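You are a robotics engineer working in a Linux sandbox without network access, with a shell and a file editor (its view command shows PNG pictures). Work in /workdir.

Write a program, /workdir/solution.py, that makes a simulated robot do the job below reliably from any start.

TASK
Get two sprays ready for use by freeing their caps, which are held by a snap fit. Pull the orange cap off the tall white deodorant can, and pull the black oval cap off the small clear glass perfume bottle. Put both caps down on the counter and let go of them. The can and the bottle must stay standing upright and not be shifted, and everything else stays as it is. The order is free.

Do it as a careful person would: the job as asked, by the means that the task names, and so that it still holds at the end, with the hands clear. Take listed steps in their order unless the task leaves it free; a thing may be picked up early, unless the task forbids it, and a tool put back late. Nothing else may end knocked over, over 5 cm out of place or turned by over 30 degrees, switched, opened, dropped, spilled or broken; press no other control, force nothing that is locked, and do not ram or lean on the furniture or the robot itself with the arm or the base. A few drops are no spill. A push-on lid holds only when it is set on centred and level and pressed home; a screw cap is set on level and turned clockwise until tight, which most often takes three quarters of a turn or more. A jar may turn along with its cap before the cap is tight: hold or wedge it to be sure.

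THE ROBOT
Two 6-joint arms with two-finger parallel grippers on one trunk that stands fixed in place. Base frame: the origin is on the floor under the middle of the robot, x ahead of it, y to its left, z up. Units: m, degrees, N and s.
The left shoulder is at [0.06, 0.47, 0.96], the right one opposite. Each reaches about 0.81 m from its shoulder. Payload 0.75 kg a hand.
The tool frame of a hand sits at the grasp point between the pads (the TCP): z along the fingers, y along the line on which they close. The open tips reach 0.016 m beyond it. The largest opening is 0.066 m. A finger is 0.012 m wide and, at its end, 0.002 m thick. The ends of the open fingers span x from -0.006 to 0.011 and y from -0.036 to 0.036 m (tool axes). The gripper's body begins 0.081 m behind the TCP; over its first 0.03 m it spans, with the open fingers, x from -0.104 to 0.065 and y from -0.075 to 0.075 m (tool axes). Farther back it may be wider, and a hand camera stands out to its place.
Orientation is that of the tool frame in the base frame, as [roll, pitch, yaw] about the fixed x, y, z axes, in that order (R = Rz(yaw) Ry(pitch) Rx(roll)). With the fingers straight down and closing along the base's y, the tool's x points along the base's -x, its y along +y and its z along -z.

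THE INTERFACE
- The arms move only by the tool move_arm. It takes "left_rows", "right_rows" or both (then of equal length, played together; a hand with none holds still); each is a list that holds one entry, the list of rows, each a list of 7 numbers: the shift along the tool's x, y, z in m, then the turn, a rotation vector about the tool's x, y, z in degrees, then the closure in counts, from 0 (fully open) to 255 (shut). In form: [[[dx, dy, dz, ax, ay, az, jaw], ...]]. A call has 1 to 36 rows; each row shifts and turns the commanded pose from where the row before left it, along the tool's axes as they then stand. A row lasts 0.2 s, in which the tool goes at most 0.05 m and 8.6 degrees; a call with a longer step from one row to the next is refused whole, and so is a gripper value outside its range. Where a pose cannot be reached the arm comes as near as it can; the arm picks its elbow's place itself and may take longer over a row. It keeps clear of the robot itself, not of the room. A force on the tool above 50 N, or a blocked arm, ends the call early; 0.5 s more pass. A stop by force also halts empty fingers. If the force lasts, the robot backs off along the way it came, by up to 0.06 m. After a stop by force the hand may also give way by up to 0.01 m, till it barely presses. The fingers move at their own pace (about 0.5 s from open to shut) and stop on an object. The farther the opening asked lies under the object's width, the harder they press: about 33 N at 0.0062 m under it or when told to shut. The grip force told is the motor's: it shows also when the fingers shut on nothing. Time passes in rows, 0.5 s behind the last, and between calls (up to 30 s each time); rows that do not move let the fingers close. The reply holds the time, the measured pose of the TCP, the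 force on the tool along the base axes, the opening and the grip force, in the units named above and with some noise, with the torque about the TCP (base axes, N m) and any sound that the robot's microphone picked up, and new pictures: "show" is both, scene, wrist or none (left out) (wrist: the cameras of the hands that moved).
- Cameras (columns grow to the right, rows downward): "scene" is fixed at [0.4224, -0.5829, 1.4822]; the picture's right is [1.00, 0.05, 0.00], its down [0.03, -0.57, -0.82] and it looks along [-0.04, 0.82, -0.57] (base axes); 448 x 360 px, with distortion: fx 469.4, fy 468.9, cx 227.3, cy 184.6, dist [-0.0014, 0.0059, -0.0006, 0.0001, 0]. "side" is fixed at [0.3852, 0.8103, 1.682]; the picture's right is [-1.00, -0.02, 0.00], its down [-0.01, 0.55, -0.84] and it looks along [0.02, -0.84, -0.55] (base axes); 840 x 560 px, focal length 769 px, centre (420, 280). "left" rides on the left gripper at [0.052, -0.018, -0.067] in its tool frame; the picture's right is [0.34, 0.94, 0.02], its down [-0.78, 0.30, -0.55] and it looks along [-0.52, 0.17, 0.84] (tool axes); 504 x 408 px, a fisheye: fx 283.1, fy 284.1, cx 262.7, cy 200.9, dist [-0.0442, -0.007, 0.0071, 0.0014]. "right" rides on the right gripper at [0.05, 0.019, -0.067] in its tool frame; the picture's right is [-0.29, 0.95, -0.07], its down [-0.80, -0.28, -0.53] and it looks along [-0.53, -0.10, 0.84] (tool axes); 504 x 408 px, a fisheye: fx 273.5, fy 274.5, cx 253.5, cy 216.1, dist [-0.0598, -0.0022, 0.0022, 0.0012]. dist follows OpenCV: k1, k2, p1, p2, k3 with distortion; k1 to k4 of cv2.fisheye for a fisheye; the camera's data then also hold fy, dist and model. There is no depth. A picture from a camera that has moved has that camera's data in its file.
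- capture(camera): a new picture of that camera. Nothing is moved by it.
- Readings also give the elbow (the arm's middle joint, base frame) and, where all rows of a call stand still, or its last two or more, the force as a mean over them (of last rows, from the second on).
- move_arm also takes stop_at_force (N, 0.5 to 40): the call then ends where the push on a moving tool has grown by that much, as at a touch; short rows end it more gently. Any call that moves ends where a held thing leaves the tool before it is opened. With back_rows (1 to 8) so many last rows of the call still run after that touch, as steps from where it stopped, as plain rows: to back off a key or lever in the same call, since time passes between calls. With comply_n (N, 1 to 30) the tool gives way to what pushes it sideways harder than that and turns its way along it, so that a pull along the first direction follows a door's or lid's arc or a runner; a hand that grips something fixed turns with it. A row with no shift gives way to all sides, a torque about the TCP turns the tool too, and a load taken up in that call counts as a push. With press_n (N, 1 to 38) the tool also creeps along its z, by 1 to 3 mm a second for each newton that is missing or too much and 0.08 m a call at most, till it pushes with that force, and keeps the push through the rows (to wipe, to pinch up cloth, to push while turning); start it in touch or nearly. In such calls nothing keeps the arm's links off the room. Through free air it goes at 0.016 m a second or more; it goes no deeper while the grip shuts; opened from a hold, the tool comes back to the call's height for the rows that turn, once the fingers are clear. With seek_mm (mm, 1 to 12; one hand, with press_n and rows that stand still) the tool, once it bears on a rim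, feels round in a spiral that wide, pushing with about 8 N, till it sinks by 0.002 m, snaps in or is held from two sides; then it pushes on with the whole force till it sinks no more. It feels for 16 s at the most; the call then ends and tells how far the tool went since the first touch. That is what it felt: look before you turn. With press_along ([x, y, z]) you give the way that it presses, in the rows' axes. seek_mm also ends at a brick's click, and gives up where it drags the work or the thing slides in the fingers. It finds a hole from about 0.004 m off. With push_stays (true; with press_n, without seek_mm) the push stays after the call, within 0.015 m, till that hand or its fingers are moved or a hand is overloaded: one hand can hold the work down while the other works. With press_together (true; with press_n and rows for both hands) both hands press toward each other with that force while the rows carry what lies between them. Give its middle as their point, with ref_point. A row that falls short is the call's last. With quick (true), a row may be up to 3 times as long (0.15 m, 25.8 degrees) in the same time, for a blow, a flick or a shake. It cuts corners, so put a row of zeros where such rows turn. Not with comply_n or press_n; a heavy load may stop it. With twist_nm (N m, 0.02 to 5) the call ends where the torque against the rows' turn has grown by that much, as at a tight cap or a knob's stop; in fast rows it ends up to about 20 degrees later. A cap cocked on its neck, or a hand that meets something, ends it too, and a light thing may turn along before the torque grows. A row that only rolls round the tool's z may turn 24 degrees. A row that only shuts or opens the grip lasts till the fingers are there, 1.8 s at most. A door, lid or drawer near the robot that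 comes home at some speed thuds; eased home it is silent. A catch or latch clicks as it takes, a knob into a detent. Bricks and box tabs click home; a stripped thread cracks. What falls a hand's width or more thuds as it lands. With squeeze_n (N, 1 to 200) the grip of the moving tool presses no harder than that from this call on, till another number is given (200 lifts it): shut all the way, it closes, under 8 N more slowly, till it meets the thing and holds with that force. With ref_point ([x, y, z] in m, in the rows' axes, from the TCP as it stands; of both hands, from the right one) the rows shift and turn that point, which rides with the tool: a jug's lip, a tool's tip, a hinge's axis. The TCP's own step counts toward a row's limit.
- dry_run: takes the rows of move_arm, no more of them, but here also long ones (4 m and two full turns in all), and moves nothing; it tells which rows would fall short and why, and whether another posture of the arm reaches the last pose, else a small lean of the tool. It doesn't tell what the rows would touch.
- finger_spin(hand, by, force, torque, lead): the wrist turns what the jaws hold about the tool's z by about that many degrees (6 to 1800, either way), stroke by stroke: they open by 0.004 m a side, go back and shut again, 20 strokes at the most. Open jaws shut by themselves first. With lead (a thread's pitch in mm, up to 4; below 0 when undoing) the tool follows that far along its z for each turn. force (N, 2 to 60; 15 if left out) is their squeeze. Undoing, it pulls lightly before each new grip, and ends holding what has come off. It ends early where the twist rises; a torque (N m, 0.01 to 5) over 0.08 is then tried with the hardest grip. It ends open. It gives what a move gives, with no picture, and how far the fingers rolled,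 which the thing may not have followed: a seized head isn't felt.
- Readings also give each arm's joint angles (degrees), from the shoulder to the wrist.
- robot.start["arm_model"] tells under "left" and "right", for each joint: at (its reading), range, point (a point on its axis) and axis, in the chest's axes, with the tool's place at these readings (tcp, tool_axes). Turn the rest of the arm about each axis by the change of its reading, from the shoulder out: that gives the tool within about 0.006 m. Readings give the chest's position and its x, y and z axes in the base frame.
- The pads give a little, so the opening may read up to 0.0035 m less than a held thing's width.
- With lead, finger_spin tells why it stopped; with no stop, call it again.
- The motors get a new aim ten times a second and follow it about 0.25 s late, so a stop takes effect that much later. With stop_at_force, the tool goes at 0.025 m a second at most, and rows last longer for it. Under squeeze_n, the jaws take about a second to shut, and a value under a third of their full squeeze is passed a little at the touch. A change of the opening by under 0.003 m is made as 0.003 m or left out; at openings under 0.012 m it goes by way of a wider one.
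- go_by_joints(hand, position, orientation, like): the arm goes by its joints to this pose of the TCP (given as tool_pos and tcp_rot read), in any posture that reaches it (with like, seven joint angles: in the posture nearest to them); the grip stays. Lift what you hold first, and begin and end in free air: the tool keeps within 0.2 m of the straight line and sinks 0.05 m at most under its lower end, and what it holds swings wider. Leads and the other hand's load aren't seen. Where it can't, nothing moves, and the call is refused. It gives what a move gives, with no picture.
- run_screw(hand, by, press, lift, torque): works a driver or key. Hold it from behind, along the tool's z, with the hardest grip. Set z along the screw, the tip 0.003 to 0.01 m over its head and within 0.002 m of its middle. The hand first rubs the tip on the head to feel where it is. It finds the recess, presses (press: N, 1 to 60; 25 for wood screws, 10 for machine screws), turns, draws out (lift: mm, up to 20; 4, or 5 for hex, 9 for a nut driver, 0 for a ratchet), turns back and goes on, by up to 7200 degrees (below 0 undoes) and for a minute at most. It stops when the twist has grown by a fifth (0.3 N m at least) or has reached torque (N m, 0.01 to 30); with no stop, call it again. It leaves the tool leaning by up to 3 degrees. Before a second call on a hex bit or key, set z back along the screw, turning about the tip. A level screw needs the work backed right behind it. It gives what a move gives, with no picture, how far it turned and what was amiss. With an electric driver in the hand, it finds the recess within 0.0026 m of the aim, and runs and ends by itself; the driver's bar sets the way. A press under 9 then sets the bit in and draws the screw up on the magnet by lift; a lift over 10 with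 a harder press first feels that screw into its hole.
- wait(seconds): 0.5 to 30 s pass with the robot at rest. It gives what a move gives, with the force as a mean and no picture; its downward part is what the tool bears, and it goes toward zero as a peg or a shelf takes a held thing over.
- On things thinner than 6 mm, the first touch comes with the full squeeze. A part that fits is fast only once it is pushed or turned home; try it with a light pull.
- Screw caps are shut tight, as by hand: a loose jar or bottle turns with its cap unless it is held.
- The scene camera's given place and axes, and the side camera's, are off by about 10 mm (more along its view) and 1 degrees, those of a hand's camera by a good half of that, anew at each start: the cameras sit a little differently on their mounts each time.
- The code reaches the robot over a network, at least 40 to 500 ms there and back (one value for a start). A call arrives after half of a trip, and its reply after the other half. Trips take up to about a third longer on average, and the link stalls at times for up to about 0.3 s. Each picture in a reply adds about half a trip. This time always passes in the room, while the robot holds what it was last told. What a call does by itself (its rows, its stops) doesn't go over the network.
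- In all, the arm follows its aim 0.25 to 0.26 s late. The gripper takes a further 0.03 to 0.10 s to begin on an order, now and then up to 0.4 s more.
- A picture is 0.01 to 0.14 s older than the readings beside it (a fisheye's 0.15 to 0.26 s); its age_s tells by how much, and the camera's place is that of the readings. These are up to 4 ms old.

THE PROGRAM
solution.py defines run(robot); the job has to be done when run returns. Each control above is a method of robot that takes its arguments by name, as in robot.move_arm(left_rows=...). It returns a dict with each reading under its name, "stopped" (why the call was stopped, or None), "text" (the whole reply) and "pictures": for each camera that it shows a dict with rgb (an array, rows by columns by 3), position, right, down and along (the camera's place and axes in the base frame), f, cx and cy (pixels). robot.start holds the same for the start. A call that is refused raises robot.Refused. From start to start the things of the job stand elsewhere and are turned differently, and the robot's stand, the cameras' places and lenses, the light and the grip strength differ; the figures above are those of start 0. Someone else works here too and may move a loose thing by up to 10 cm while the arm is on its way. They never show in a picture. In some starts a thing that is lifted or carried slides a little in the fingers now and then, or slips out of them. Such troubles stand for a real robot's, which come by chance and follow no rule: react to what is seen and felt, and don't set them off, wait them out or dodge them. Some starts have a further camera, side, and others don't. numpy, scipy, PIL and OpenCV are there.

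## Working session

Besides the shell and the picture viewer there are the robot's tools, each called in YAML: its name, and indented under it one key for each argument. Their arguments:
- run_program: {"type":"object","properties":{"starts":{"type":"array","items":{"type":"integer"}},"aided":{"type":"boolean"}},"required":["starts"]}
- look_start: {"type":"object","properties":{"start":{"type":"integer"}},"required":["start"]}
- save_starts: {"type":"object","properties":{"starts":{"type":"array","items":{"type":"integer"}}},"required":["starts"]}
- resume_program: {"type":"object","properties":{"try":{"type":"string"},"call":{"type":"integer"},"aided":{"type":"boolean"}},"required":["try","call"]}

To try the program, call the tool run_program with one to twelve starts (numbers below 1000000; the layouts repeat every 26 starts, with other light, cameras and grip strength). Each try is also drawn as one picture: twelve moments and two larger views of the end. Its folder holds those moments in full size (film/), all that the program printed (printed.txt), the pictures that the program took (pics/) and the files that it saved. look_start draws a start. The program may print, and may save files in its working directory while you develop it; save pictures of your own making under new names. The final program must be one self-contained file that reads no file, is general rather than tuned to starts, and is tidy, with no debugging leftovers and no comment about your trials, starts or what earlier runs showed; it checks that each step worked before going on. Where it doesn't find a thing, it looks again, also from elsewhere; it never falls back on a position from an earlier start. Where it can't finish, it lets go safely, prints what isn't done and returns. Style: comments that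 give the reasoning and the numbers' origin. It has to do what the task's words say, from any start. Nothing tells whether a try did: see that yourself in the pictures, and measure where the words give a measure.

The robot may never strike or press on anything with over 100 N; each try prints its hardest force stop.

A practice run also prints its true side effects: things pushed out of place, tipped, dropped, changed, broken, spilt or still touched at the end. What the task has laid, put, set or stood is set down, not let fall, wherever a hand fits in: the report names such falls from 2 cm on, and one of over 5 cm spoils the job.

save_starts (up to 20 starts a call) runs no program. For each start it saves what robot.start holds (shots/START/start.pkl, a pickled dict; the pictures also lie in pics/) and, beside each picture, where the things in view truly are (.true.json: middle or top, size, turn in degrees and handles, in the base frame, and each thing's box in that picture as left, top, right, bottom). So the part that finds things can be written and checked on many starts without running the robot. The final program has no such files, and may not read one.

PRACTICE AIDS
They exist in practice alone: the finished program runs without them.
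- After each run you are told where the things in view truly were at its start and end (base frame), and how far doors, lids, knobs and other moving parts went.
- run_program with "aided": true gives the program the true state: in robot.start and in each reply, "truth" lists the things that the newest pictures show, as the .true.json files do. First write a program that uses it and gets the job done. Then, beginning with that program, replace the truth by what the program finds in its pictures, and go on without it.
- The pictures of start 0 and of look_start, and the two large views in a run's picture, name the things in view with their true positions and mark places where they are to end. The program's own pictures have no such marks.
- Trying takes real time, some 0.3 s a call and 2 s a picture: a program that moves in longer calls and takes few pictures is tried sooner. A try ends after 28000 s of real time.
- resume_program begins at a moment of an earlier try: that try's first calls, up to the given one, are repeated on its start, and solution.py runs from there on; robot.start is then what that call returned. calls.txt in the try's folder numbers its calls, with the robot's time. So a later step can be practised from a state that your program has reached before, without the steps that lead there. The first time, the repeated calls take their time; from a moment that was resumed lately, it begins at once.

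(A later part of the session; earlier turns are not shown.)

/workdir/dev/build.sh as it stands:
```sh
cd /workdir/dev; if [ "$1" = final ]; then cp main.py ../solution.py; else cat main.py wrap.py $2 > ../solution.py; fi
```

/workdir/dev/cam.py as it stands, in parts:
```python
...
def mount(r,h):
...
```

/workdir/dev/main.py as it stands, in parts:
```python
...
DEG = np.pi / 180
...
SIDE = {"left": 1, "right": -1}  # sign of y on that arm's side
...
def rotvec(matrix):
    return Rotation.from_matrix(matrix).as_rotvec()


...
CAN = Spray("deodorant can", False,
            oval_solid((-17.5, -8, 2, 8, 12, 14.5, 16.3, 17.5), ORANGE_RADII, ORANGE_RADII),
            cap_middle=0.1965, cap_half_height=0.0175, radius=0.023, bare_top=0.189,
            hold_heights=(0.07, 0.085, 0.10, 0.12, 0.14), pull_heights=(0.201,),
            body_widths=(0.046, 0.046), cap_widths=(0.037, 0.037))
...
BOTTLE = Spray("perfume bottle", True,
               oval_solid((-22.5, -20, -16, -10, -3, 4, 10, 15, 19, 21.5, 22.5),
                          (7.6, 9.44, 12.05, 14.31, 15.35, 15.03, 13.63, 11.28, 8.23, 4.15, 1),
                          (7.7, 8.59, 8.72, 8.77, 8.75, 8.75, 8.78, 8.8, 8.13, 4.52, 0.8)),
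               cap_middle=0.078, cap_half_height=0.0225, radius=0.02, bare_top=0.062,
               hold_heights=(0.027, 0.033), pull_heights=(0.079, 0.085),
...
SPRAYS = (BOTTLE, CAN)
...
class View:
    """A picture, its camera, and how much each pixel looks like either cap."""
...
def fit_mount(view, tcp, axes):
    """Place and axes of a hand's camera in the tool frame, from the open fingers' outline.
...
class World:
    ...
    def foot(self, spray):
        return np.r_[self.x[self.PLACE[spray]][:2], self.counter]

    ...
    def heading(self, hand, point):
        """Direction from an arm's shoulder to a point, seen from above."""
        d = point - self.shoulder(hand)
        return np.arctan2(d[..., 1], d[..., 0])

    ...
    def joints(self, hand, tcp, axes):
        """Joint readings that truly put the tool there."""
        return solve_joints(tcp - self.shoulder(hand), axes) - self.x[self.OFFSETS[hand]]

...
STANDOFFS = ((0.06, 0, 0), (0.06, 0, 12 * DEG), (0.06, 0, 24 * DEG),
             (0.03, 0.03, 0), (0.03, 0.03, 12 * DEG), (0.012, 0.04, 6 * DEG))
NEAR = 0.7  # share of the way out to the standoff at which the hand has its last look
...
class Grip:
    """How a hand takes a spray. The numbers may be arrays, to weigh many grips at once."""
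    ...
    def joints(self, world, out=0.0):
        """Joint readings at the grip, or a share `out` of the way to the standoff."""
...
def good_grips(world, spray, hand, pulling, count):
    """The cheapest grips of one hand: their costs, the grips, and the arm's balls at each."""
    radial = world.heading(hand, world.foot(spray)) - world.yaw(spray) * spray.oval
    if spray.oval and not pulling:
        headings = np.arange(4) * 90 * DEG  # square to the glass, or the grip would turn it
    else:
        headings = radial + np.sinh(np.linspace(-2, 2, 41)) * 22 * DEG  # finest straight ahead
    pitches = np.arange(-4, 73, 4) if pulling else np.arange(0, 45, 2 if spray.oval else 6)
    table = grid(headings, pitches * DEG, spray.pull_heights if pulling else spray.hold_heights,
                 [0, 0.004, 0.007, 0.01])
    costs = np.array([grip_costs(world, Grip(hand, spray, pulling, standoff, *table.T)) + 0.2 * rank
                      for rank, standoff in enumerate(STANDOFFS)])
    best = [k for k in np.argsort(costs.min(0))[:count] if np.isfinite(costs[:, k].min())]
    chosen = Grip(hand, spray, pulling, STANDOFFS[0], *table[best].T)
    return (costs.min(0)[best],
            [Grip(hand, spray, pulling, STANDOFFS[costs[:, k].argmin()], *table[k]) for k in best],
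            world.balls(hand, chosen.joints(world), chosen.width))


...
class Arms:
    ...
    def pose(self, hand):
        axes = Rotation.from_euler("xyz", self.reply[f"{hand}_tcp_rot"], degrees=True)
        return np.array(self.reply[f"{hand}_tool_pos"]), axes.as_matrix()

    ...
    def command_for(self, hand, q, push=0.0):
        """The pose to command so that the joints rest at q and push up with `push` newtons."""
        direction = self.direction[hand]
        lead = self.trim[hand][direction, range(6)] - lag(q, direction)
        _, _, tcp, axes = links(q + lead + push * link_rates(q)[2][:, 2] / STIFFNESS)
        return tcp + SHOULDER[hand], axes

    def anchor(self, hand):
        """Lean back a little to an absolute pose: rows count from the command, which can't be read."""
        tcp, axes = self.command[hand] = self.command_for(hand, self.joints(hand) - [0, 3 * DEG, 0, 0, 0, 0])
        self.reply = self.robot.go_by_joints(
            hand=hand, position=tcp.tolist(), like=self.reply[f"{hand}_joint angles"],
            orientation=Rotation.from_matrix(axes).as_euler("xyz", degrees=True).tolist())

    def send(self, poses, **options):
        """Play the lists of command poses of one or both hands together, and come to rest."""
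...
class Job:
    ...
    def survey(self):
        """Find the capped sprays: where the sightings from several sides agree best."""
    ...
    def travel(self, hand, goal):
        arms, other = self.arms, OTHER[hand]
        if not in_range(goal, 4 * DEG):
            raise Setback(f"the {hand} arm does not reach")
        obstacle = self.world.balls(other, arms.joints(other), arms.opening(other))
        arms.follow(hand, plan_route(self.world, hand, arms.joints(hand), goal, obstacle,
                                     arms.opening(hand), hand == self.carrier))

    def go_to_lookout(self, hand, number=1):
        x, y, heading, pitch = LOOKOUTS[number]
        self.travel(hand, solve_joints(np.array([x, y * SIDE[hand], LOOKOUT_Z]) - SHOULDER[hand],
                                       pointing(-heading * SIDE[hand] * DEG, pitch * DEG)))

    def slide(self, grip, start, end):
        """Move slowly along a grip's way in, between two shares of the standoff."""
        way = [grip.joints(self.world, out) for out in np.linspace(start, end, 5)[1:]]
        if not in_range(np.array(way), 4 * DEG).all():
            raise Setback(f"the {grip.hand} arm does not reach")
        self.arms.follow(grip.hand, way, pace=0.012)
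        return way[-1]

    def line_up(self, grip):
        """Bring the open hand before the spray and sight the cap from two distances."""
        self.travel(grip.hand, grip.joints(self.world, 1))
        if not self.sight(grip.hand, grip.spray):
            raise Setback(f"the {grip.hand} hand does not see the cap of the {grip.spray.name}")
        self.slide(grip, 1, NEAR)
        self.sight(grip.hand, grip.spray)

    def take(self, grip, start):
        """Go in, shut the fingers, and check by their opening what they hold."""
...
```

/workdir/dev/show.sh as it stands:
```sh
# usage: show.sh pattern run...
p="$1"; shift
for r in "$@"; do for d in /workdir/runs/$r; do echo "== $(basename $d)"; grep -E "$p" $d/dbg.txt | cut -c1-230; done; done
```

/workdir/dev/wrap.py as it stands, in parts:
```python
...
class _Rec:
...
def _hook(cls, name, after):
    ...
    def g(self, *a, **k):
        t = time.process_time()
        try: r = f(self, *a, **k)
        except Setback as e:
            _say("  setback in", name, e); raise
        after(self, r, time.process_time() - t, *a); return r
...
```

```bash
cd /workdir/dev; sh show.sh "plan|settle|took|!!|pull |put|setback|max force" 012_start7 012_start0; sh show.sh "!!|pull |put|setback|max force" 012_start4 012_start9
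```

```text
== 012_start7
plan perfume bottle hold right head 0 pitch 36 h 0.027 short 0.004 so 0 w 23.0 | pull left head 176 pitch 24 h 0.085 short 0.004 so 0 w 17.6 gaps 40 36 13 3s
#25 settle right 0.47 [-0.   1.4  1.2] [ 0.2 -0.  -0.1] q [  20.5   30.4   98.5   77.1   52.9 -117.7] [-8.9, -4.1, 3.5]
#27 took right 0.0218 30.7 [([0.461, -0.136, 0.882], -92.0, 0), ([0.461, -0.136, 0.929], -92.0, 0)]
#31 settle left 0.09 [-0.1 -0.3  0.3] [ 0.  -0.1 -0. ] q [-46.7  59.5  38.2 -63.   46.4  78.3] [23.4, -23.2, -5.6]
#33 took left 0.0168 33.5 [([0.461, -0.135, 0.882], -91.0, 0), ([0.461, -0.135, 0.929], -91.0, 0)]
   !! 36 heard: pop
    pull 34 l [ 0.   0.2 -0.2] F[ 3. -4. -4.] 0.0167 r [-0.1  0.  -0.1] F[-8. -2. -1.] 0.0218
    pull 35 l [ 0.   0.3 -0.1] F[ 28. -28.  -4.] 0.0168 r [ 0.2  0.1 -0.1] F[-1. -0.  2.] 0.0218
    pull 36 l [ 0.3 -0.7 16.9] F[ 7. -7. -6.] 0.0167 r [ 0.1  0.1 -0.1] F[9. 2. 7.] 0.0218
    pull 37 l [ 0.4  0.1 43.9] F[ 22. -21.  -2.] 0.0167 r [ 0.1  0.1 -0.1] F[-1. -0. -1.] 0.0218
#44 put [515.  120.  867.3] [([0.461, -0.135, 0.882], -91.0, 0), ([0.505, 0.109, 0.86], 51.0, 92)]
plan deodorant can hold left head -136 pitch 18 h 0.07 short 0.0 so 0 w 46.0 | pull right head 54 pitch 52 h 0.201 short 0.0 so 0 w 37.0 gaps 38 51 48 7s
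#64 settle left 0.83 [-0.9  0.3 -0.9] [0.  0.1 0.2] q [-35.3  43.6  77.3 -67.4  88.  122.3] [-13.4, 10.6, 2.2]
#66 took left 0.0435 32.3 [([0.348, 0.051, 0.945], -149.0, 0), ([0.348, 0.05, 1.047], -149.0, 0)]
#69 settle right 0.92 [-0.4  1.1 -0.1] [0.1 0.  0. ] q [60.3 23.1 67.2 -0.1 52.4  8.1] [-10.3, -15.4, -4.5]
#71 took right 0.0355 32.4 [([0.348, 0.05, 0.945], -149.0, 0), ([0.348, 0.051, 1.047], -149.0, 0)]
    pull 72 l [0.  0.  0.1] F[ 1. -1. -1.] 0.0435 r [-0.4 -0.4  0.3] F[-3. -4. -7.] 0.0355
    pull 73 l [-0.2  0.   0.1] F[ 16. -10.   2.] 0.0435 r [-0.6 -0.2  0.3] F[-1. -1. -7.] 0.0355
    pull 74 l [-0.2  0.   0. ] F[-4.  1.  6.] 0.0435 r [-0.4  0.1  0.7] F[ 7. 10. -3.] 0.0354
    pull 75 l [-0.2  0.   0. ] F[-0. -1.  7.] 0.0435 r [-0.2  0.3  1.2] F[ 4.  6. -7.] 0.0352
    pull 76 l [-0.3 -0.2  0. ] F[10. -7. 11.] 0.0435 r [-0.2  0.8  3.1] F[  2.   4. -13.] 0.0343
    pull 77 l [-1.6 -1.8  0. ] F[ 10. -10.  13.] 0.0433 r [ 1.4  2.6 13.5] F[ 8. 14. -8.] 0.027
    pull 78 l [-1.7 -1.3  0.7] F[-2. -1.  2.] 0.0433 r [-1.  -0.4 14.7] F[18. 33. -2.] 0.0269
   !! 79 stopped in row 1 (right hand): the held thing left the tool; the commanded pose is now the measured one
  setback in put_down stopped in row 1 (right hand): the held thing left the tool; the commanded pose is now the measured one
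    self.put_down(pull)
  File "solution.py", line 1059, in put_down
    arms.follow(hand, plan_route(self.world, hand, arms.joints(hand), goal, obstacle,
max force read (39, 35) cpu 18
== 012_start0
plan perfume bottle hold right head 0 pitch 34 h 0.027 short 0.004 so 0 w 23.0 | pull left head -133 pitch 16 h 0.085 short 0.004 so 0 w 24.9 gaps 42 34 11 3s
#25 settle right 0.55 [ 0.5  0.  -1.6] [ 0.   0.5 -0.3] q [  21.2   42.4   74.9   62.3   67.5 -107.2] [-18.0, -8.9, 2.6]
#27 took right 0.0218 30.7 [([0.506, -0.119, 0.894], -79.0, 0), ([0.506, -0.119, 0.941], -79.0, 0)]
#30 settle left 0.64 [ 0.7  0.4 -1. ] [ 0.2 -0.1  0.1] q [-59.6  53.7  53.   85.8  28.9 -92.3] [-13.1, 21.5, 3.2]
#32 took left 0.0238 32.9 [([0.506, -0.12, 0.894], -79.0, 0), ([0.507, -0.12, 0.941], -79.0, 0)]
   !! 39 heard: pop
    pull 33 l [-0.2 -0.2 -0.1] F[-3.  4. -7.] 0.0238 r [0.  0.  0.1] F[-6. -3. -0.] 0.0218
    pull 34 l [ 0.  -0.1 -0.1] F[  0.   1. -10.] 0.0238 r [0.4 0.3 0.1] F[6. 0. 4.] 0.0215
    pull 35 l [-0.4 -0.4 -0.2] F[ -3.   4. -12.] 0.0238 r [0.  0.  0.1] F[-16.  -5.   5.] 0.0215
    pull 36 l [ 0.1 -0.3  0.3] F[  7. -10. -16.] 0.0238 r [ 0.9 -0.1  0.6] F[ 6.  1. 12.] 0.0215
    pull 37 l [-0.1 -0.8  1.4] F[  6. -10. -18.] 0.0238 r [ 1.1 -0.3  1.7] F[10.  3. 14.] 0.0215
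    pull 38 l [-0.3 -0.8  1. ] F[  9. -14. -22.] 0.0238 r [ 0.8 -0.4  1.3] F[ 1.  1. 15.] 0.0215
    pull 39 l [ 0.7 -3.  52.3] F[ 2. -5. -6.] 0.0238 r [ 0.8 -1.2 -0.3] F[17.  7. 19.] 0.0215
    pull 40 l [-0.4 -2.1 47. ] F[ 12. -22.  -5.] 0.0238 r [ 0.5 -1.1 -0.1] F[-11.  -4.   0.] 0.0215
#49 put [440.  150.  881.6] [([0.507, -0.121, 0.894], -79.0, 0), ([0.437, 0.156, 0.872], -119.0, 92)]
plan deodorant can hold left head -87 pitch 18 h 0.07 short 0.0 so 0 w 46.0 | pull right head 45 pitch 48 h 0.201 short 0.0 so 0 w 37.0 gaps 38 54 37 5s
#67 settle left 0.41 [ 0.1 -1.2 -1.1] [-0.1  0.1  0. ] q [-31.6  49.8  62.6 -84.4  53.1 105.8] [-19.2, 13.1, 3.5]
#69 took left 0.0426 30.7 [([0.528, -0.005, 0.957], -147.0, 0), ([0.528, -0.005, 1.06], -147.0, 0)]
#72 settle right 0.30 [ 0.2  0.6 -0.9] [ 0.1 -0.1 -0.3] q [45.  38.3 41.4 -0.2 58.1  1.3] [-21.8, -22.7, -11.3]
#74 took right 0.0353 32.4 [([0.528, -0.005, 0.957], -147.0, 0), ([0.527, -0.005, 1.06], -147.0, 0)]
   !! 80 heard: pop
    pull 75 l [-0.4 -0.4 -0.1] F[-14.   8.   0.] 0.0426 r [-0.2 -0.3  0. ] F[24. 24.  8.] 0.0353
    pull 76 l [-0.5 -0.3 -0.1] F[-2.  1.  3.] 0.0426 r [-0.4 -0.4  0. ] F[-3. -2. -8.] 0.0353
    pull 77 l [-0.6 -1.1  0.5] F[-5.  4.  7.] 0.0426 r [-0.5 -0.8  0.8] F[15. 14. -0.] 0.0353
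    pull 78 l [-0.5 -0.8  0.4] F[ 4. -2.  9.] 0.0426 r [-0.5 -0.8  0.7] F[-11. -12. -20.] 0.0353
    pull 79 l [0.6 0.7 1.3] F[-3.  2. 12.] 0.0426 r [-0.2 -0.2  1.4] F[11. 10. -8.] 0.0353
    pull 80 l [-0.1  0.8 -0.4] F[-6.  4. 15.] 0.0426 r [-3.  -3.  36.7] F[-2. -2. -7.] 0.0353
    pull 81 l [ 0.   0.5 -0.4] F[-12.   7.  -0.] 0.0426 r [-4.8 -5.4 44.9] F[23. 22. 10.] 0.0353
#91 put [410.  -30.  886.9] [([0.528, -0.005, 0.958], -147.0, 0), ([0.406, -0.028, 0.88], -140.0, 0)]
max force read (35, 75) cpu 16
== 012_start4
plan perfume bottle hold right head 0 pitch 38 h 0.027 short 0.004 so 0 w 23.0 | pull left head -153 pitch 44 h 0.085 short 0.004 so 0 w 20.7 gaps 38 32 10 3s
   !! 34 heard: pop
    pull 34 l [ 0.1 -0.5  4. ] F[-6. 10. -8.] 0.0191 r [-0.3  0.2 -0.2] F[ 0.  1. -2.] 0.0217
    pull 35 l [ 0.9 -1.2  6.3] F[ 17. -26.   0.] 0.019 r [ 0.5 -0.9 -0.5] F[6. 0. 2.] 0.0217
    pull 36 l [ 2.  -1.3 14.4] F[  8. -13.  -3.] 0.019 r [ 0.5 -0.9 -0.5] F[8. 2. 6.] 0.0217
    pull 37 l [ 0.8  0.2 43.3] F[ 12. -19.  -1.] 0.019 r [ 0.5 -0.9 -0.5] F[5. 1. 0.] 0.0217
#46 put [605.  75. 885.] [([0.469, -0.119, 0.887], -77.0, 0), ([0.61, 0.068, 0.878], -61.0, 0)]
plan deodorant can hold left head -127 pitch 18 h 0.07 short 0.0 so 0 w 46.0 | pull right head 57 pitch 48 h 0.201 short 0.0 so 0 w 37.0 gaps 38 46 50 6s
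   !! 74 heard: pop
    pull 72 l [ 0.1 -0.8  0.9] F[-1. -0.  2.] 0.0436 r [-0.7 -1.5  0.5] F[ -8. -14. -15.] 0.0343
    pull 73 l [ 0.2 -0.8  0.9] F[ 8. -4.  4.] 0.0436 r [-0.7 -1.5  0.6] F[ 6. 10. -4.] 0.0343
    pull 74 l [-0.3  0.4  0. ] F[-1.  1.  7.] 0.0436 r [ 0.2  0.1 13.3] F[10. 14. -0.] 0.0343
    pull 75 l [-0.2  0.5  0.1] F[-13.   6.   0.] 0.0436 r [-3.1 -5.6 39.3] F[ 9. 15.  1.] 0.0343
#84 put [545.   15.  876.6] [([0.397, 0.1, 0.95], 1.0, 0), ([0.544, 0.009, 0.873], -11.0, 0)]
max force read (32, 35) cpu 17
== 012_start9
plan perfume bottle hold right head 0 pitch 32 h 0.027 short 0.004 so 0 w 23.0 | pull left head -178 pitch 60 h 0.085 short 0.004 so 0 w 17.5 gaps 44 33 16 4s
   !! 39 heard: pop
    pull 34 l [0.1 0.1 0.2] F[-1.  1. -8.] 0.0168 r [ 0.   0.  -0.1] F[ 2.  0. -0.] 0.0215
    pull 35 l [-0.6  1.4  1.9] F[-18.  20. -19.] 0.0168 r [-0.6  1.3  1.9] F[2. 1. 4.] 0.0215
    pull 36 l [0.1 0.4 2.3] F[ 18. -20.  -6.] 0.0168 r [0.  0.3 2.2] F[-3. -2.  7.] 0.0215
    pull 37 l [-0.6  0.9  2.3] F[-13.  15. -22.] 0.0168 r [-0.5  0.7  2.5] F[-6. -3. 11.] 0.0215
    pull 38 l [-0.3  0.6  2.6] F[  2.  -3. -17.] 0.0168 r [-0.2  0.2  2.7] F[11.  4. 14.] 0.0215
    pull 39 l [ 0.9 -3.9 37.4] F[-5.  6. -9.] 0.0168 r [-0.3 -0.8 -0.3] F[ 6.  2. 15.] 0.0215
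    pull 40 l [-0.9  0.4 41.4] F[ 5. -7. -4.] 0.0168 r [-0.3 -0.7 -0.3] F[-8. -3.  1.] 0.0215
#48 put [365.   0. 890.] [([0.442, -0.059, 0.892], -77.0, 0), ([0.359, -0.007, 0.883], -59.0, 0)]
plan deodorant can hold right head 27 pitch 18 h 0.07 short 0.0 so 0 w 46.0 | pull left head -37 pitch 60 h 0.201 short 0.0 so 0 w 37.0 gaps 38 42 24 5s
   !! 84 heard: pop
    pull 74 l [-0.1  0.   0.2] F[ 3. -5. -4.] 0.0356 r [-0.4 -0.1  0. ] F[ -6. -21.   0.] 0.0422
    pull 75 l [-0.4  0.5  0.3] F[ -3.   2. -14.] 0.0356 r [-0.5  0.1  0. ] F[ -3. -10.   4.] 0.0422
    pull 76 l [-0.3  0.4  0.6] F[ -2.   0. -13.] 0.0354 r [-0.7  0.  -0.1] F[-1. -5.  6.] 0.0422
    pull 77 l [ 0.2 -0.3  2.3] F[ -4.   4. -20.] 0.0349 r [-2.   0.5  0.7] F[ -6. -22.   8.] 0.0422
    pull 78 l [ 0.3 -0.3  2.6] F[ -4.   2. -21.] 0.0348 r [-2.3  0.7  0.5] F[ -4. -16.  13.] 0.0422
    pull 79 l [ 1.4 -1.3  5. ] F[  2.  -3. -15.] 0.0328 r [-2.5  0.8 -0.1] F[ -5. -15.  16.] 0.0422
    pull 80 l [ 2.3 -2.2  7.2] F[  4.  -3. -17.] 0.0307 r [-2.7  0.8 -0.1] F[ 5. 24. 17.] 0.0422
    pull 81 l [ 2.3 -2.6  7.7] F[  7.  -6. -16.] 0.0304 r [-2.9  0.8 -0.1] F[ 6. 18. 19.] 0.0422
    pull 82 l [ 2.9 -2.7  8.4] F[  2.  -2. -26.] 0.03 r [-2.8  0.7 -0.1] F[ -4. -20.  23.] 0.0422
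    pull 83 l [ 2.8 -2.8  8.4] F[  2.  -1. -26.] 0.0299 r [-2.8  0.6 -0.2] F[-1. -5. 26.] 0.0422
    pull 84 l [ 2.7 -1.9 36.8] F[-0.  1. -7.] 0.0299 r [-2.9  0.2 -1.1] F[ 3. 15. 28.] 0.0422
    pull 85 l [-5.4  5.1 43.2] F[ 12. -11.   6.] 0.0299 r [-2.   2.2  3.7] F[ 2. 11.  1.] 0.0422
#93 put [530.  315.  882.2] [([0.37, 0.19, 0.96], -163.0, 1), ([0.522, 0.309, 0.878], -145.0, 0)]
max force read (33, 35) cpu 17
```

View /workdir/runs/012_start7/film.png

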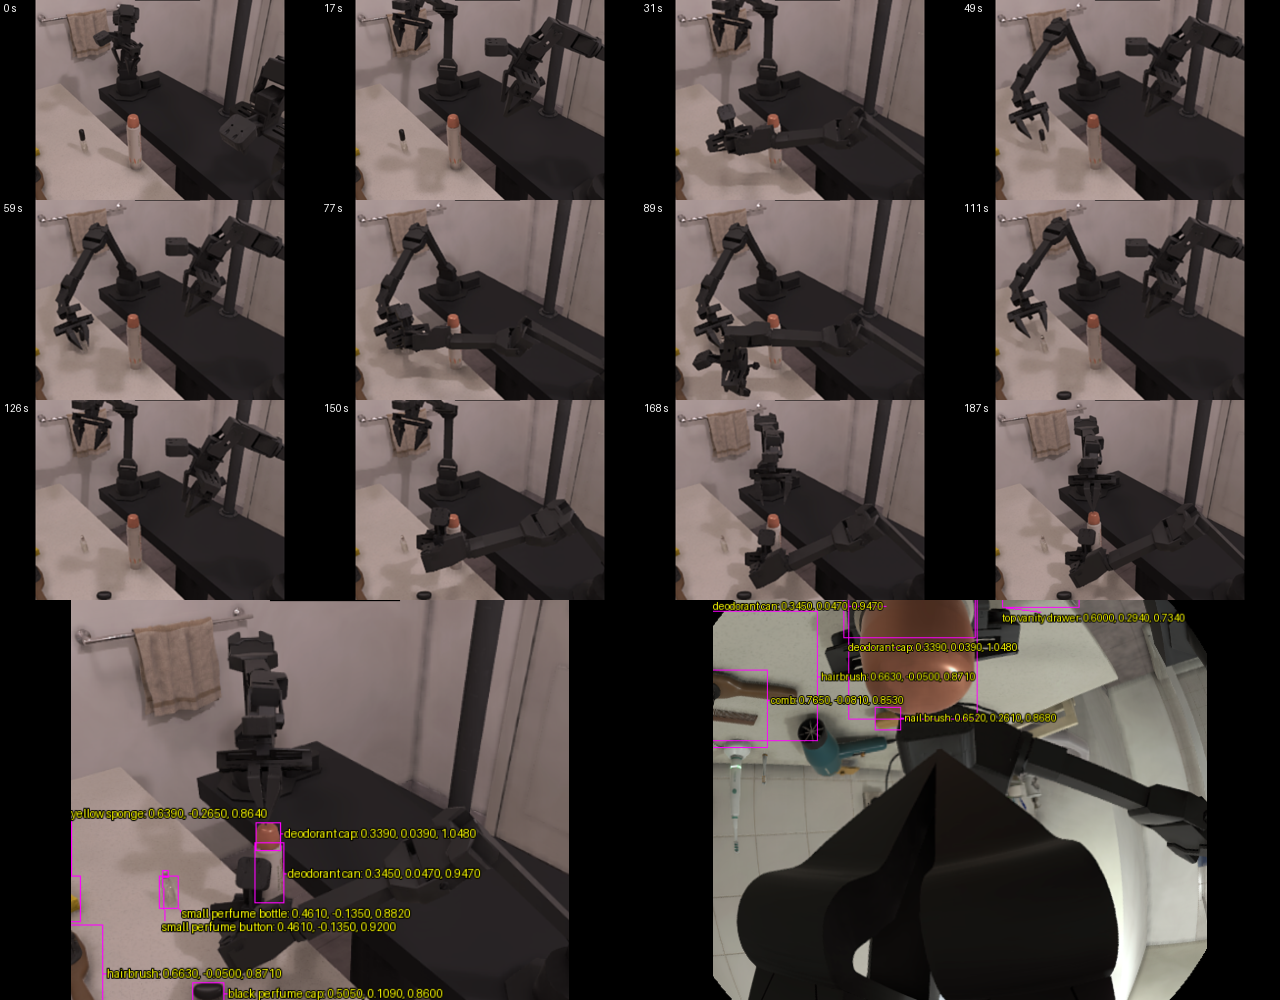

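```bash
cd /workdir/dev
python3 - <<'E'
s=open('main.py').read()
def rep(a,b):
    global s
    assert s.count(a)==1,(a,s.count(a)); s=s.replace(a,b)
rep("pull_heights=(0.201,)","pull_heights=(0.192,)")
rep("""                 [0, 0.004, 0.007, 0.01])""","""                 [0.009] if pulling and not spray.oval else [0, 0.004, 0.007, 0.01])""")
open('main.py','w').write(s)
E
cat > x_can.py <<'E'
_unc = Job.uncap
Job.uncap = lambda s, sp: None if sp.oval else _unc(s, sp)
E
sh build.sh dev x_can.py
```

```text
(no output)
```

run_program:
  starts: [7,9]
  aided: true

```text
start 7: the program ran to its end; ended at 112 s after 50 calls; force stops 0; side effects: none; picture: runs/013_start7/film.png
truly, at the start (base frame, m): deodorant can middle [0.349, 0.05, 0.945], turned -149.0 degrees; small perfume bottle middle [0.461, -0.136, 0.882], turned -92.0 degrees; deodorant cap middle [0.349, 0.05, 1.047], turned -149.0 degrees; black perfume cap middle [0.461, -0.136, 0.929], turned -92.0 degrees
truly, at the end (base frame, m): deodorant can middle [0.348, 0.05, 0.945], turned -149.0 degrees; small perfume bottle middle [0.461, -0.136, 0.882], turned -92.0 degrees; deodorant button middle [0.348, 0.05, 1.048], slid to -0.0 (shut 0.0, open 0.003); black perfume cap middle [0.461, -0.136, 0.929], turned -92.0 degrees; deodorant cap middle [0.515, 0.103, 0.868], turned -127.0 degrees
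truly, parts that move: top vanity drawer slides from 0 (shut) to 575 (open) mm: 0 at the start, 0 to 0 on the way, 0 at the end; dryer switch slides from 0 (shut) to 16 (open) mm: -0 at the start, -0 to -0 on the way, -0 at the end; second vanity drawer slides from 0 (shut) to 575 (open) mm: 0 at the start, 0 to 0 on the way, 0 at the end; deodorant button slides from 0 (shut) to 3 (open) mm: -0 at the start, -0 to -0 on the way, -0 at the end

start 9: the program ran to its end; ended at 89 s after 44 calls; force stops 0; side effects: deodorant is still touched; deodorant/cap is still touched; picture: runs/013_start9/film.png
truly, at the start (base frame, m): deodorant can middle [0.373, 0.188, 0.955], turned -163.0 degrees; small perfume bottle middle [0.44, -0.059, 0.892], turned -77.0 degrees; deodorant cap middle [0.373, 0.188, 1.057], turned -163.0 degrees; black perfume cap middle [0.44, -0.059, 0.939], turned -77.0 degrees; nail brush middle [0.586, 0.236, 0.877], turned -128.0 degrees
truly, at the end (base frame, m): deodorant can middle [0.372, 0.186, 0.955], turned -162.0 degrees; small perfume bottle middle [0.44, -0.059, 0.892], turned -77.0 degrees; deodorant cap middle [0.373, 0.186, 1.057], turned -153.0 degrees; nail brush middle [0.586, 0.236, 0.877], turned -128.0 degrees; black perfume cap middle [0.44, -0.059, 0.939], turned -77.0 degrees; hairbrush middle [0.619, 0.031, 0.88], turned -95.0 degrees; hair dryer middle [0.763, 0.22, 0.889], turned -152.0 degrees; comb middle [0.744, -0.015, 0.862], turned -98.0 degrees
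truly, parts that move: top vanity drawer slides from 0 (shut) to 575 (open) mm: 0 at the start, 0 to 0 on the way, 0 at the end
  File "solution.py", line 1100, in run
    self.uncap(spray)
    ~~~~~~~~~~^^^^^^^
  File "solution.py", line 1168, in <lambda>
    Job.uncap = lambda s, sp: None if sp.oval else _unc(s, sp)
                                                   ~~~~^^^^^^^
  File "solution.py", line 1084, in uncap
    self.pull(hold.hand, pull.hand)
    ~~~~~~~~~^^^^^^^^^^^^^^^^^^^^^^
  File "solution.py", line 1152, in _p
    try: return _pull(s, *a)
                ~~~~~^^^^^^^
  File "solution.py", line 1032, in pull
    raise Setback("the cap does not come off")
<run_path>.Setback: the cap does not come off
```

```bash
cd /workdir/dev; sh show.sh "plan|settle|took|!!|pull |put|setback|max force" 013_start7 013_start9
```

```text
== 013_start7
plan deodorant can hold right head -11 pitch 18 h 0.07 short 0.0 so 0 w 46.0 | pull left head -60 pitch 72 h 0.192 short 0.009 so 0 w 37.0 gaps 38 59 26 4s
#25 settle right 0.99 [-0.7 -0.9 -1. ] [-0.3  0.1  0.1] q [ 77.2  55.3  53.5 -66.4  85.4 105.5] [-0.8, -0.1, 5.1]
#27 took right 0.0435 31.0 [([0.349, 0.05, 0.945], -149.0, 0), ([0.349, 0.05, 1.047], -149.0, 0)]
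#30 settle left 0.79 [ 1.4 -0.8 -0.9] [0.  0.2 0.7] q [-56.1  17.8  69.6   0.3  73.3   4. ] [2.3, -2.1, 6.2]
#32 took left 0.0377 32.9 [([0.349, 0.05, 0.945], -149.0, 0), ([0.35, 0.049, 1.047], -149.0, 0)]
   !! 36 heard: pop
    pull 33 l [-0.3  0.3  0.1] F[ -2.   3. -10.] 0.0377 r [-0.2  0.1  0. ] F[ -1. -10.  -0.] 0.0435
    pull 34 l [-0.5  0.2  0.2] F[ 4. -6. -6.] 0.0377 r [-0.2  0.1  0. ] F[ 5. 22.  3.] 0.0435
    pull 35 l [-0.4  0.1  0.2] F[  2.  -3. -10.] 0.0377 r [-0.2  0.1 -0.1] F[ 4. 18.  5.] 0.0435
    pull 36 l [-0.4  0.  12.4] F[ 0.  0. -7.] 0.0377 r [-0.6  0.1 -0.2] F[-0. -6.  8.] 0.0435
    pull 37 l [-4.8  5.5 42.9] F[ 10. -16.   8.] 0.0377 r [-0.6  0.1 -0.1] F[2. 7. 1.] 0.0435
#45 put [515.  105.  862.9] [([0.348, 0.05, 0.945], -149.0, 0), ([0.515, 0.103, 0.868], -127.0, 0)]
max force read (30, 20) cpu 10
== 013_start9
plan deodorant can hold right head 31 pitch 18 h 0.07 short 0.0 so 0 w 46.0 | pull left head -37 pitch 60 h 0.192 short 0.009 so 0 w 37.0 gaps 38 45 24 3s
#26 settle right 0.55 [1.  0.3 1.7] [ 0.1 -0.2 -0. ] q [ 72.7  60.   41.8 -72.4  45.1  91.6] [-8.2, -29.4, 3.1]
#28 took right 0.0422 29.3 [([0.373, 0.188, 0.955], -163.0, 0), ([0.373, 0.189, 1.057], -163.0, 0)]
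#31 settle left 0.41 [ 0.9 -0.9  0.6] [ 0.1 -0.1 -0.2] q [-42.5  -8.2 103.9   0.1  52.8 -11.7] [2.3, -2.2, 7.1]
#33 took left 0.0378 29.5 [([0.373, 0.188, 0.955], -163.0, 0), ([0.373, 0.188, 1.057], -163.0, 0)]
    pull 34 l [-0.1  0.   0.2] F[ 1.  1. -7.] 0.0378 r [-0.1  0.  -0.1] F[-1. -9.  0.] 0.0422
    pull 35 l [-0.3  0.1  0.2] F[ -1.   2. -13.] 0.0378 r [-0.2  0.  -0.1] F[1. 3. 2.] 0.0422
    pull 36 l [-0.4  0.2  0.2] F[ -1.   2. -15.] 0.0378 r [-0.2  0.   0. ] F[ 2. 10.  5.] 0.0422
    pull 37 l [-0.6  0.2  0.3] F[  0.   0. -15.] 0.0378 r [-0.6  0.  -0.1] F[ -3. -12.  10.] 0.0422
    pull 38 l [-0.8  0.2  0.5] F[ -5.   5. -24.] 0.0378 r [-1.   0.2  0.2] F[ 1. -1. 11.] 0.0422
    pull 39 l [ 0.  -1.   1.7] F[ -1.   2. -21.] 0.0374 r [-0.7 -0.1  0.2] F[ 0.  1. 14.] 0.0421
    pull 40 l [ 0.5 -1.4  2.2] F[  6.  -4. -16.] 0.0373 r [-0.3 -0.4  0.2] F[ 4. 16. 17.] 0.0421
    pull 41 l [ 0.5 -2.1  3.8] F[  1.   1. -26.] 0.037 r [-0.4 -0.9  0.3] F[ 5. 19. 20.] 0.0421
    pull 42 l [ 0.6 -2.2  3.9] F[  2.  -1. -22.] 0.0368 r [-0.3 -0.9  0.3] F[ 5. 18. 22.] 0.0421
    pull 43 l [ 1.  -3.6  9. ] F[  4.  -5. -20.] 0.035 r [-0.7 -1.4 -0.8] F[ -4. -17.  25.] 0.042
    pull 44 l [ 1.1 -3.8 10.2] F[  4.  -2. -22.] 0.0346 r [-0.5 -1.5 -0.8] F[ 4.  9. 29.] 0.0419
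max force read (31, 44) cpu 8
```

```bash
cd /workdir/dev; cat >> wrap.py <<'E'
def _save(s):
    w, a = s.world, s.arms
    pickle.dump(dict(x=w.x, P=w.covariance, mount=w.mount, free=w.free.astype("f2"), cl=w.to_clutter.astype("f2"), bare=[k.oval for k in w.bare], jaw=a.jaw, command=a.command, direction=a.direction, trim=a.trim,
        engaged={h: (g.hand, g.spray.oval, g.pulling, g.standoff, g.heading, g.pitch, g.height, g.short) for h, g in s.engaged.items()}), open(f"state{len(s.robot.log)-1}.pkl", "wb"))
_hook(Job, "take", lambda s, *a: _save(s))
_hook(Job, "survey", lambda s, *a: s.world.free is not None and _save(s))
def _load(s, blob):
    import base64, zlib
    d = pickle.loads(zlib.decompress(base64.b64decode(blob))); w, a = s.world, s.arms; sp = lambda o: BOTTLE if o else CAN
    w.x, w.covariance, w.mount, w.free, w.to_clutter = d["x"], d["P"], d["mount"], d["free"].astype("f4"), d["cl"].astype("f4")
    w.located = set(SPRAYS); w.bare = set(map(sp, d["bare"])); a.jaw, a.command, a.direction, a.trim = d["jaw"], d["command"], d["direction"], d["trim"]
    s.engaged = {h: Grip(g[0], sp(g[1]), *g[2:]) for h, g in d["engaged"].items()}
E
cat > res.sh <<'E'
# usage: res.sh statefile experiment.py  -> solution.py with _BLOB
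cd /workdir/dev; python3 -c "
import base64,zlib,sys
print('_BLOB=%r'%base64.b64encode(zlib.compress(open('$1','rb').read())).decode())" > blob.py; cat main.py wrap.py blob.py $2 > ../solution.py
E
cat > x_fric.py <<'E'
def _x(self):
    for hand in SIDE:
        self.world.mount[hand] = fit_mount(View(self.robot.start["pictures"][hand]), *self.arms.pose(hand))
    for hand in SIDE: self.arms.anchor(hand)
    self.survey()
    w, a = self.world, self.arms
    hold = Grip("left", CAN, False, STANDOFFS[0], -100 * DEG, 18 * DEG, 0.09, 0.0)
    pull = Grip("right", CAN, True, STANDOFFS[1], w.heading("right", w.foot(CAN)), 16 * DEG, 0.194, 0.002)
    self.line_up(pull); self.slide(pull, NEAR, 1); self.go_to_lookout("right")
    self.line_up(hold); self.take(hold, NEAR)
    self.travel(pull.hand, pull.joints(w, 1)); self.take(pull, 1)
    self.pull(hold.hand, pull.hand)
Job.run = _x
E
sh build.sh dev x_fric.py
```

```text
(no output)
```

run_program:
  starts: [9]
  aided: true

```text
start 9: the program ran to its end; ended at 89 s after 43 calls; force stops 0; side effects: deodorant is still touched; deodorant/cap is still touched; picture: runs/014_start9/film.png
truly, at the start (base frame, m): deodorant can middle [0.373, 0.188, 0.955], turned -163.0 degrees; small perfume bottle middle [0.44, -0.059, 0.892], turned -77.0 degrees; deodorant cap middle [0.373, 0.188, 1.057], turned -163.0 degrees; black perfume cap middle [0.44, -0.059, 0.939], turned -77.0 degrees; nail brush middle [0.586, 0.236, 0.877], turned -128.0 degrees
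truly, at the end (base frame, m): deodorant can middle [0.373, 0.188, 0.955], turned -163.0 degrees; small perfume bottle middle [0.44, -0.059, 0.892], turned -77.0 degrees; deodorant cap middle [0.372, 0.187, 1.057], turned -162.0 degrees; nail brush middle [0.586, 0.236, 0.877], turned -128.0 degrees; black perfume cap middle [0.44, -0.059, 0.939], turned -77.0 degrees; hairbrush middle [0.619, 0.031, 0.88], turned -95.0 degrees; dryer switch middle [0.789, 0.273, 0.903], slid to -0.0 (shut 0.0, open 0.016); hair dryer middle [0.763, 0.22, 0.889], turned -152.0 degrees; comb middle [0.744, -0.015, 0.862], turned -98.0 degrees
truly, parts that move: top vanity drawer slides from 0 (shut) to 575 (open) mm: 0 at the start, 0 to 0 on the way, 0 at the end; dryer switch slides from 0 (shut) to 16 (open) mm: -0 at the start, -0 to -0 on the way, -0 at the end
: return _pull(s, *a)
                ~~~~~^^^^^^^
  File "solution.py", line 1026, in pull
    arms.send({holder: [arms.command_for(holder, gripped[holder], -force - 2)],
    ~~~~~~~~~^^^^^^^^^^^^^^^^^^^^^^^^^^^^^^^^^^^^^^^^^^^^^^^^^^^^^^^^^^^^^^^^^^
               puller: [arms.command_for(puller, gripped[puller], force)]})
               ^^^^^^^^^^^^^^^^^^^^^^^^^^^^^^^^^^^^^^^^^^^^^^^^^^^^^^^^^^^^
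  File "solution.py", line 841, in send
    raise Setback(self.reply["stopped"])
<run_path>.Setback: stopped in row 3 (right hand): the arm was blocked; the commanded pose is now the measured one
```

```bash
cd /workdir/dev; sh show.sh "plan|settle|took|!!|pull |put|setback|max force" 014*; ls ../runs/014*; sed -n 24,34p ../runs/014*/calls.txt | cut -c1-150
```

```text
== 014_start9
#25 settle left 0.72 [ 0.7 -0.1 -0.8] [ 0.  -0.3  0.3] q [-14.1  17.3 118.2 -84.1  72.6 129.4] [4.8, 1.0, 4.1]
#27 took left 0.0432 28.6 [([0.374, 0.188, 0.955], -163.0, 0), ([0.374, 0.188, 1.057], -163.0, 0)]
#31 settle right 0.87 [-0.3  1.2 -2.6] [-0.2 -0.1 -0. ] q [62.5 40.7 56.5  2.2 11.5  5.2] [11.8, 20.0, -0.8]
#33 took right 0.0354 29.3 [([0.374, 0.187, 0.955], -163.0, 0), ([0.373, 0.187, 1.057], -163.0, 0)]
   !! 43 stops so far: 1 | stopped in row 3 (right hand): the arm was blocked; the commanded pose is now the measured one
    pull 34 l [0.1 0.  0.1] F[-4.  0.  0.] 0.0431 r [-0.2  0.2  0. ] F[ 1.  4. -0.] 0.0354
    pull 35 l [0.1 0.  0. ] F[-0.  0.  4.] 0.0431 r [-0.3  0.2  0.1] F[-5. -8. -7.] 0.0354
    pull 36 l [-0.4  0.1  0.2] F[-6. -0.  6.] 0.0431 r [-0.8  0.7  0.2] F[10. 16. -1.] 0.0354
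    pull 37 l [-0.5  0.2  0. ] F[-0. -1.  8.] 0.0431 r [-0.8  0.7  0.1] F[ -4.  -4. -10.] 0.0353
    pull 38 l [-0.6  0.2 -0.1] F[ 3. -0. 12.] 0.0431 r [-0.6  0.7  0.6] F[ 5.  8. -8.] 0.035
    pull 39 l [-0.6  0.1 -0.1] F[ 4. -1. 14.] 0.0431 r [0.3 1.2 3.5] F[  4.   8. -17.] 0.0341
    pull 40 l [-0.6  0.1 -0.2] F[ 4. -2. 18.] 0.0431 r [0.1 1.3 3.5] F[ 12.  21. -16.] 0.0341
    pull 41 l [-0.5  0.  -0.3] F[ 6. -2. 20.] 0.0431 r [0.2 1.3 3.5] F[ 10.  19. -20.] 0.034
    pull 42 l [-0.5 -0.5 -0.9] F[10. -3. 22.] 0.043 r [0.3 1.5 3.9] F[  9.  14. -24.] 0.0338
    pull 43 l [-1.6 -0.5 -1.3] F[-0.  0.  0.] 0.0427 r [0.1 2.7 9.3] F[-3. -4.  0.] 0.0325
max force read (30, 42) cpu 5
calls.txt
dbg.txt
film
film.png
log.pkl
pics
printed.txt
solution.py
state12.pkl
state27.pkl
state33.pkl
24 52.6 s move_arm
25 54.0 s move_arm
26 56.9 s move_arm
27 58.5 s move_arm
28 63.5 s move_arm
29 65.3 s move_arm
30 69.0 s move_arm
31 70.4 s move_arm
32 73.2 s move_arm
33 74.9 s move_arm
34 76.3 s move_arm
```

```bash
cd /workdir/dev; cat > x_w.py <<'E'
def _x(self):
    _load(self, _BLOB); w, a = self.world, self.arms
    holder, puller = "left", "right"
    g = {h: a.joints(h) for h in SIDE}; p0 = {h: a.pose(h) for h in SIDE}
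    a.direction = {holder: np.zeros(6, int), puller: np.array([0, -1, 0, 0, 0, 0])}
    def say(t):
        r = a.reply; print(t, r.get("heard"), *[f"{h[0]} {(a.pose(h)[0]-p0[h][0])*1e3} {rotvec(p0[h][1].T@a.pose(h)[1])/DEG} F{np.array(r[h+'_force']).round()} {r[h+'_opening']}" for h in SIDE])
    def go(f, roll=0):
        a.send({holder: [a.command_for(holder, g[holder], -f - 2)], puller: [a.command_for(puller, g[puller] + np.eye(6)[5] * roll * DEG, f)]}); say((f, roll))
    go(6); go(12)
    for r in (2, -2, 4, -4, 0): go(12, r)
Job.run = _x
E
sh res.sh ../runs/014_start9/state33.pkl x_w.py
```

```text
(no output)
```

resume_program:
  try: "014_start9"
  call: 33
  aided: true

```text
start 9: the program ran to its end; ended at 85 s after 7 calls; force stops 0; side effects: deodorant is still touched; deodorant/cap is still touched; picture: runs/015_start9/film.png
truly, at the start (base frame, m): deodorant can middle [0.373, 0.188, 0.955], turned -163.0 degrees; small perfume bottle middle [0.44, -0.059, 0.892], turned -77.0 degrees; deodorant cap middle [0.373, 0.188, 1.057], turned -163.0 degrees; black perfume cap middle [0.44, -0.059, 0.939], turned -77.0 degrees; nail brush middle [0.586, 0.236, 0.877], turned -128.0 degrees
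truly, at the end (base frame, m): deodorant can middle [0.373, 0.187, 0.955], turned -163.0 degrees; small perfume bottle middle [0.44, -0.059, 0.892], turned -77.0 degrees; deodorant cap middle [0.373, 0.187, 1.057], turned -163.0 degrees; nail brush middle [0.586, 0.236, 0.877], turned -128.0 degrees; black perfume cap middle [0.44, -0.059, 0.939], turned -77.0 degrees; hairbrush middle [0.619, 0.031, 0.88], turned -95.0 degrees; top vanity drawer middle [0.58, 0.313, 0.744], slid to 0.0 (shut 0.0, open 0.575); second vanity drawer middle [0.58, 0.313, 0.608], slid to 0.0 (shut 0.0, open 0.575); dryer switch middle [0.789, 0.273, 0.903], slid to -0.0 (shut 0.0, open 0.016); hair dryer middle [0.763, 0.22, 0.889], turned -152.0 degrees; comb middle [0.744, -0.015, 0.862], turned -98.0 degrees
truly, parts that move: top vanity drawer slides from 0 (shut) to 575 (open) mm: 0 at the start, 0 to 0 on the way, 0 at the end; second vanity drawer slides from 0 (shut) to 575 (open) mm: 0 at the start, 0 to 0 on the way, 0 at the end; dryer switch slides from 0 (shut) to 16 (open) mm: -0 at the start, -0 to -0 on the way, -0 at the end
(6, 0) None l [-0.1  0.  -0.1] [-0.  0.  0.] F[-2. -1.  6.] 0.0431 r [-0.2  0.1  0. ] [0.1 0.1 0.1] F[ -5.  -8. -10.] 0.0354
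(12, 0) None l [ 0.   0.  -0.1] [0.1 0.  0.1] F[ 3. -2. 12.] 0.0431 r [-0.5  0.3  0. ] [ 0.   0.1 -0. ] F[ -3.  -8. -12.] 0.0354
(12, 2) None l [ 0.   0.  -0.1] [0.1 0.  0.1] F[ 4. -2. 12.] 0.0431 r [-0.1  0.3  0.4] [-0.  -0.   1.3] F[ -2.  -2. -11.] 0.0352
(12, -2) None l [-0.1  0.  -0.1] [0.1 0.  0.1] F[ 4. -3. 13.] 0.0431 r [-0.6  0.7  1.4] [-0.1 -0.2 -1.6] F[  1.   0. -10.] 0.0349
(12, 4) None l [-0.1 -0.1 -0.1] [0.1 0.  0.1] F[ 3. -2. 13.] 0.0431 r [0.4 0.5 2.5] [ 0.2 -0.3  2.8] F[  3.   4. -16.] 0.0346
(12, -4) None l [-0.1 -0.1 -0.1] [ 0.1 -0.1  0.2] F[ 3. -2. 13.] 0.0431 r [-0.4  1.5  4.6] [ 0.1 -0.8 -3.2] F[ -1.   1. -18.] 0.0338
(12, 0) None l [-0.1 -0.1 -0.1] [0.1 0.  0.2] F[ 3. -1. 13.] 0.0431 r [0.6 1.2 5.1] [ 0.1 -0.9 -0.5] F[  3.   8. -14.] 0.0336
```

```bash
cd /workdir/dev; sed -i 's/^    go(6); go(12)/    a.send({holder: [a.command_for(holder, g[holder], -20)]}); go(26)/; /for r in (2, -2/d' x_w.py; sh res.sh ../runs/014_start9/state33.pkl x_w.py
```

```text
(no output)
```

resume_program:
  try: "014_start9"
  call: 33
  aided: true

```text
start 9: the program ran to its end; ended at 79 s after 2 calls; force stops 0; side effects: deodorant is still touched; deodorant/cap is still touched; picture: runs/016_start9/film.png
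truly, at the start (base frame, m): deodorant can middle [0.373, 0.188, 0.955], turned -163.0 degrees; small perfume bottle middle [0.44, -0.059, 0.892], turned -77.0 degrees; deodorant cap middle [0.373, 0.188, 1.057], turned -163.0 degrees; black perfume cap middle [0.44, -0.059, 0.939], turned -77.0 degrees; nail brush middle [0.586, 0.236, 0.877], turned -128.0 degrees
truly, at the end (base frame, m): deodorant can middle [0.373, 0.189, 0.955], turned -163.0 degrees; small perfume bottle middle [0.44, -0.059, 0.892], turned -77.0 degrees; deodorant cap middle [0.373, 0.188, 1.068], turned -163.0 degrees; nail brush middle [0.586, 0.236, 0.877], turned -128.0 degrees; black perfume cap middle [0.44, -0.059, 0.939], turned -77.0 degrees; hairbrush middle [0.619, 0.031, 0.88], turned -95.0 degrees; dryer switch middle [0.789, 0.273, 0.903], slid to -0.0 (shut 0.0, open 0.016); hair dryer middle [0.763, 0.22, 0.889], turned -152.0 degrees; comb middle [0.744, -0.015, 0.862], turned -98.0 degrees
truly, parts that move: dryer switch slides from 0 (shut) to 16 (open) mm: -0 at the start, -0 to -0 on the way, -0 at the end
(26, 0) pop l [-0.5  0.4 -2.1] [0.2 0.7 0.4] F[ 3. -3. 22.] 0.0427 r [ 2.3  3.9 22.2] [-0.3 -3.9 -0.1] F[ 21.  38. -15.] 0.0322
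```

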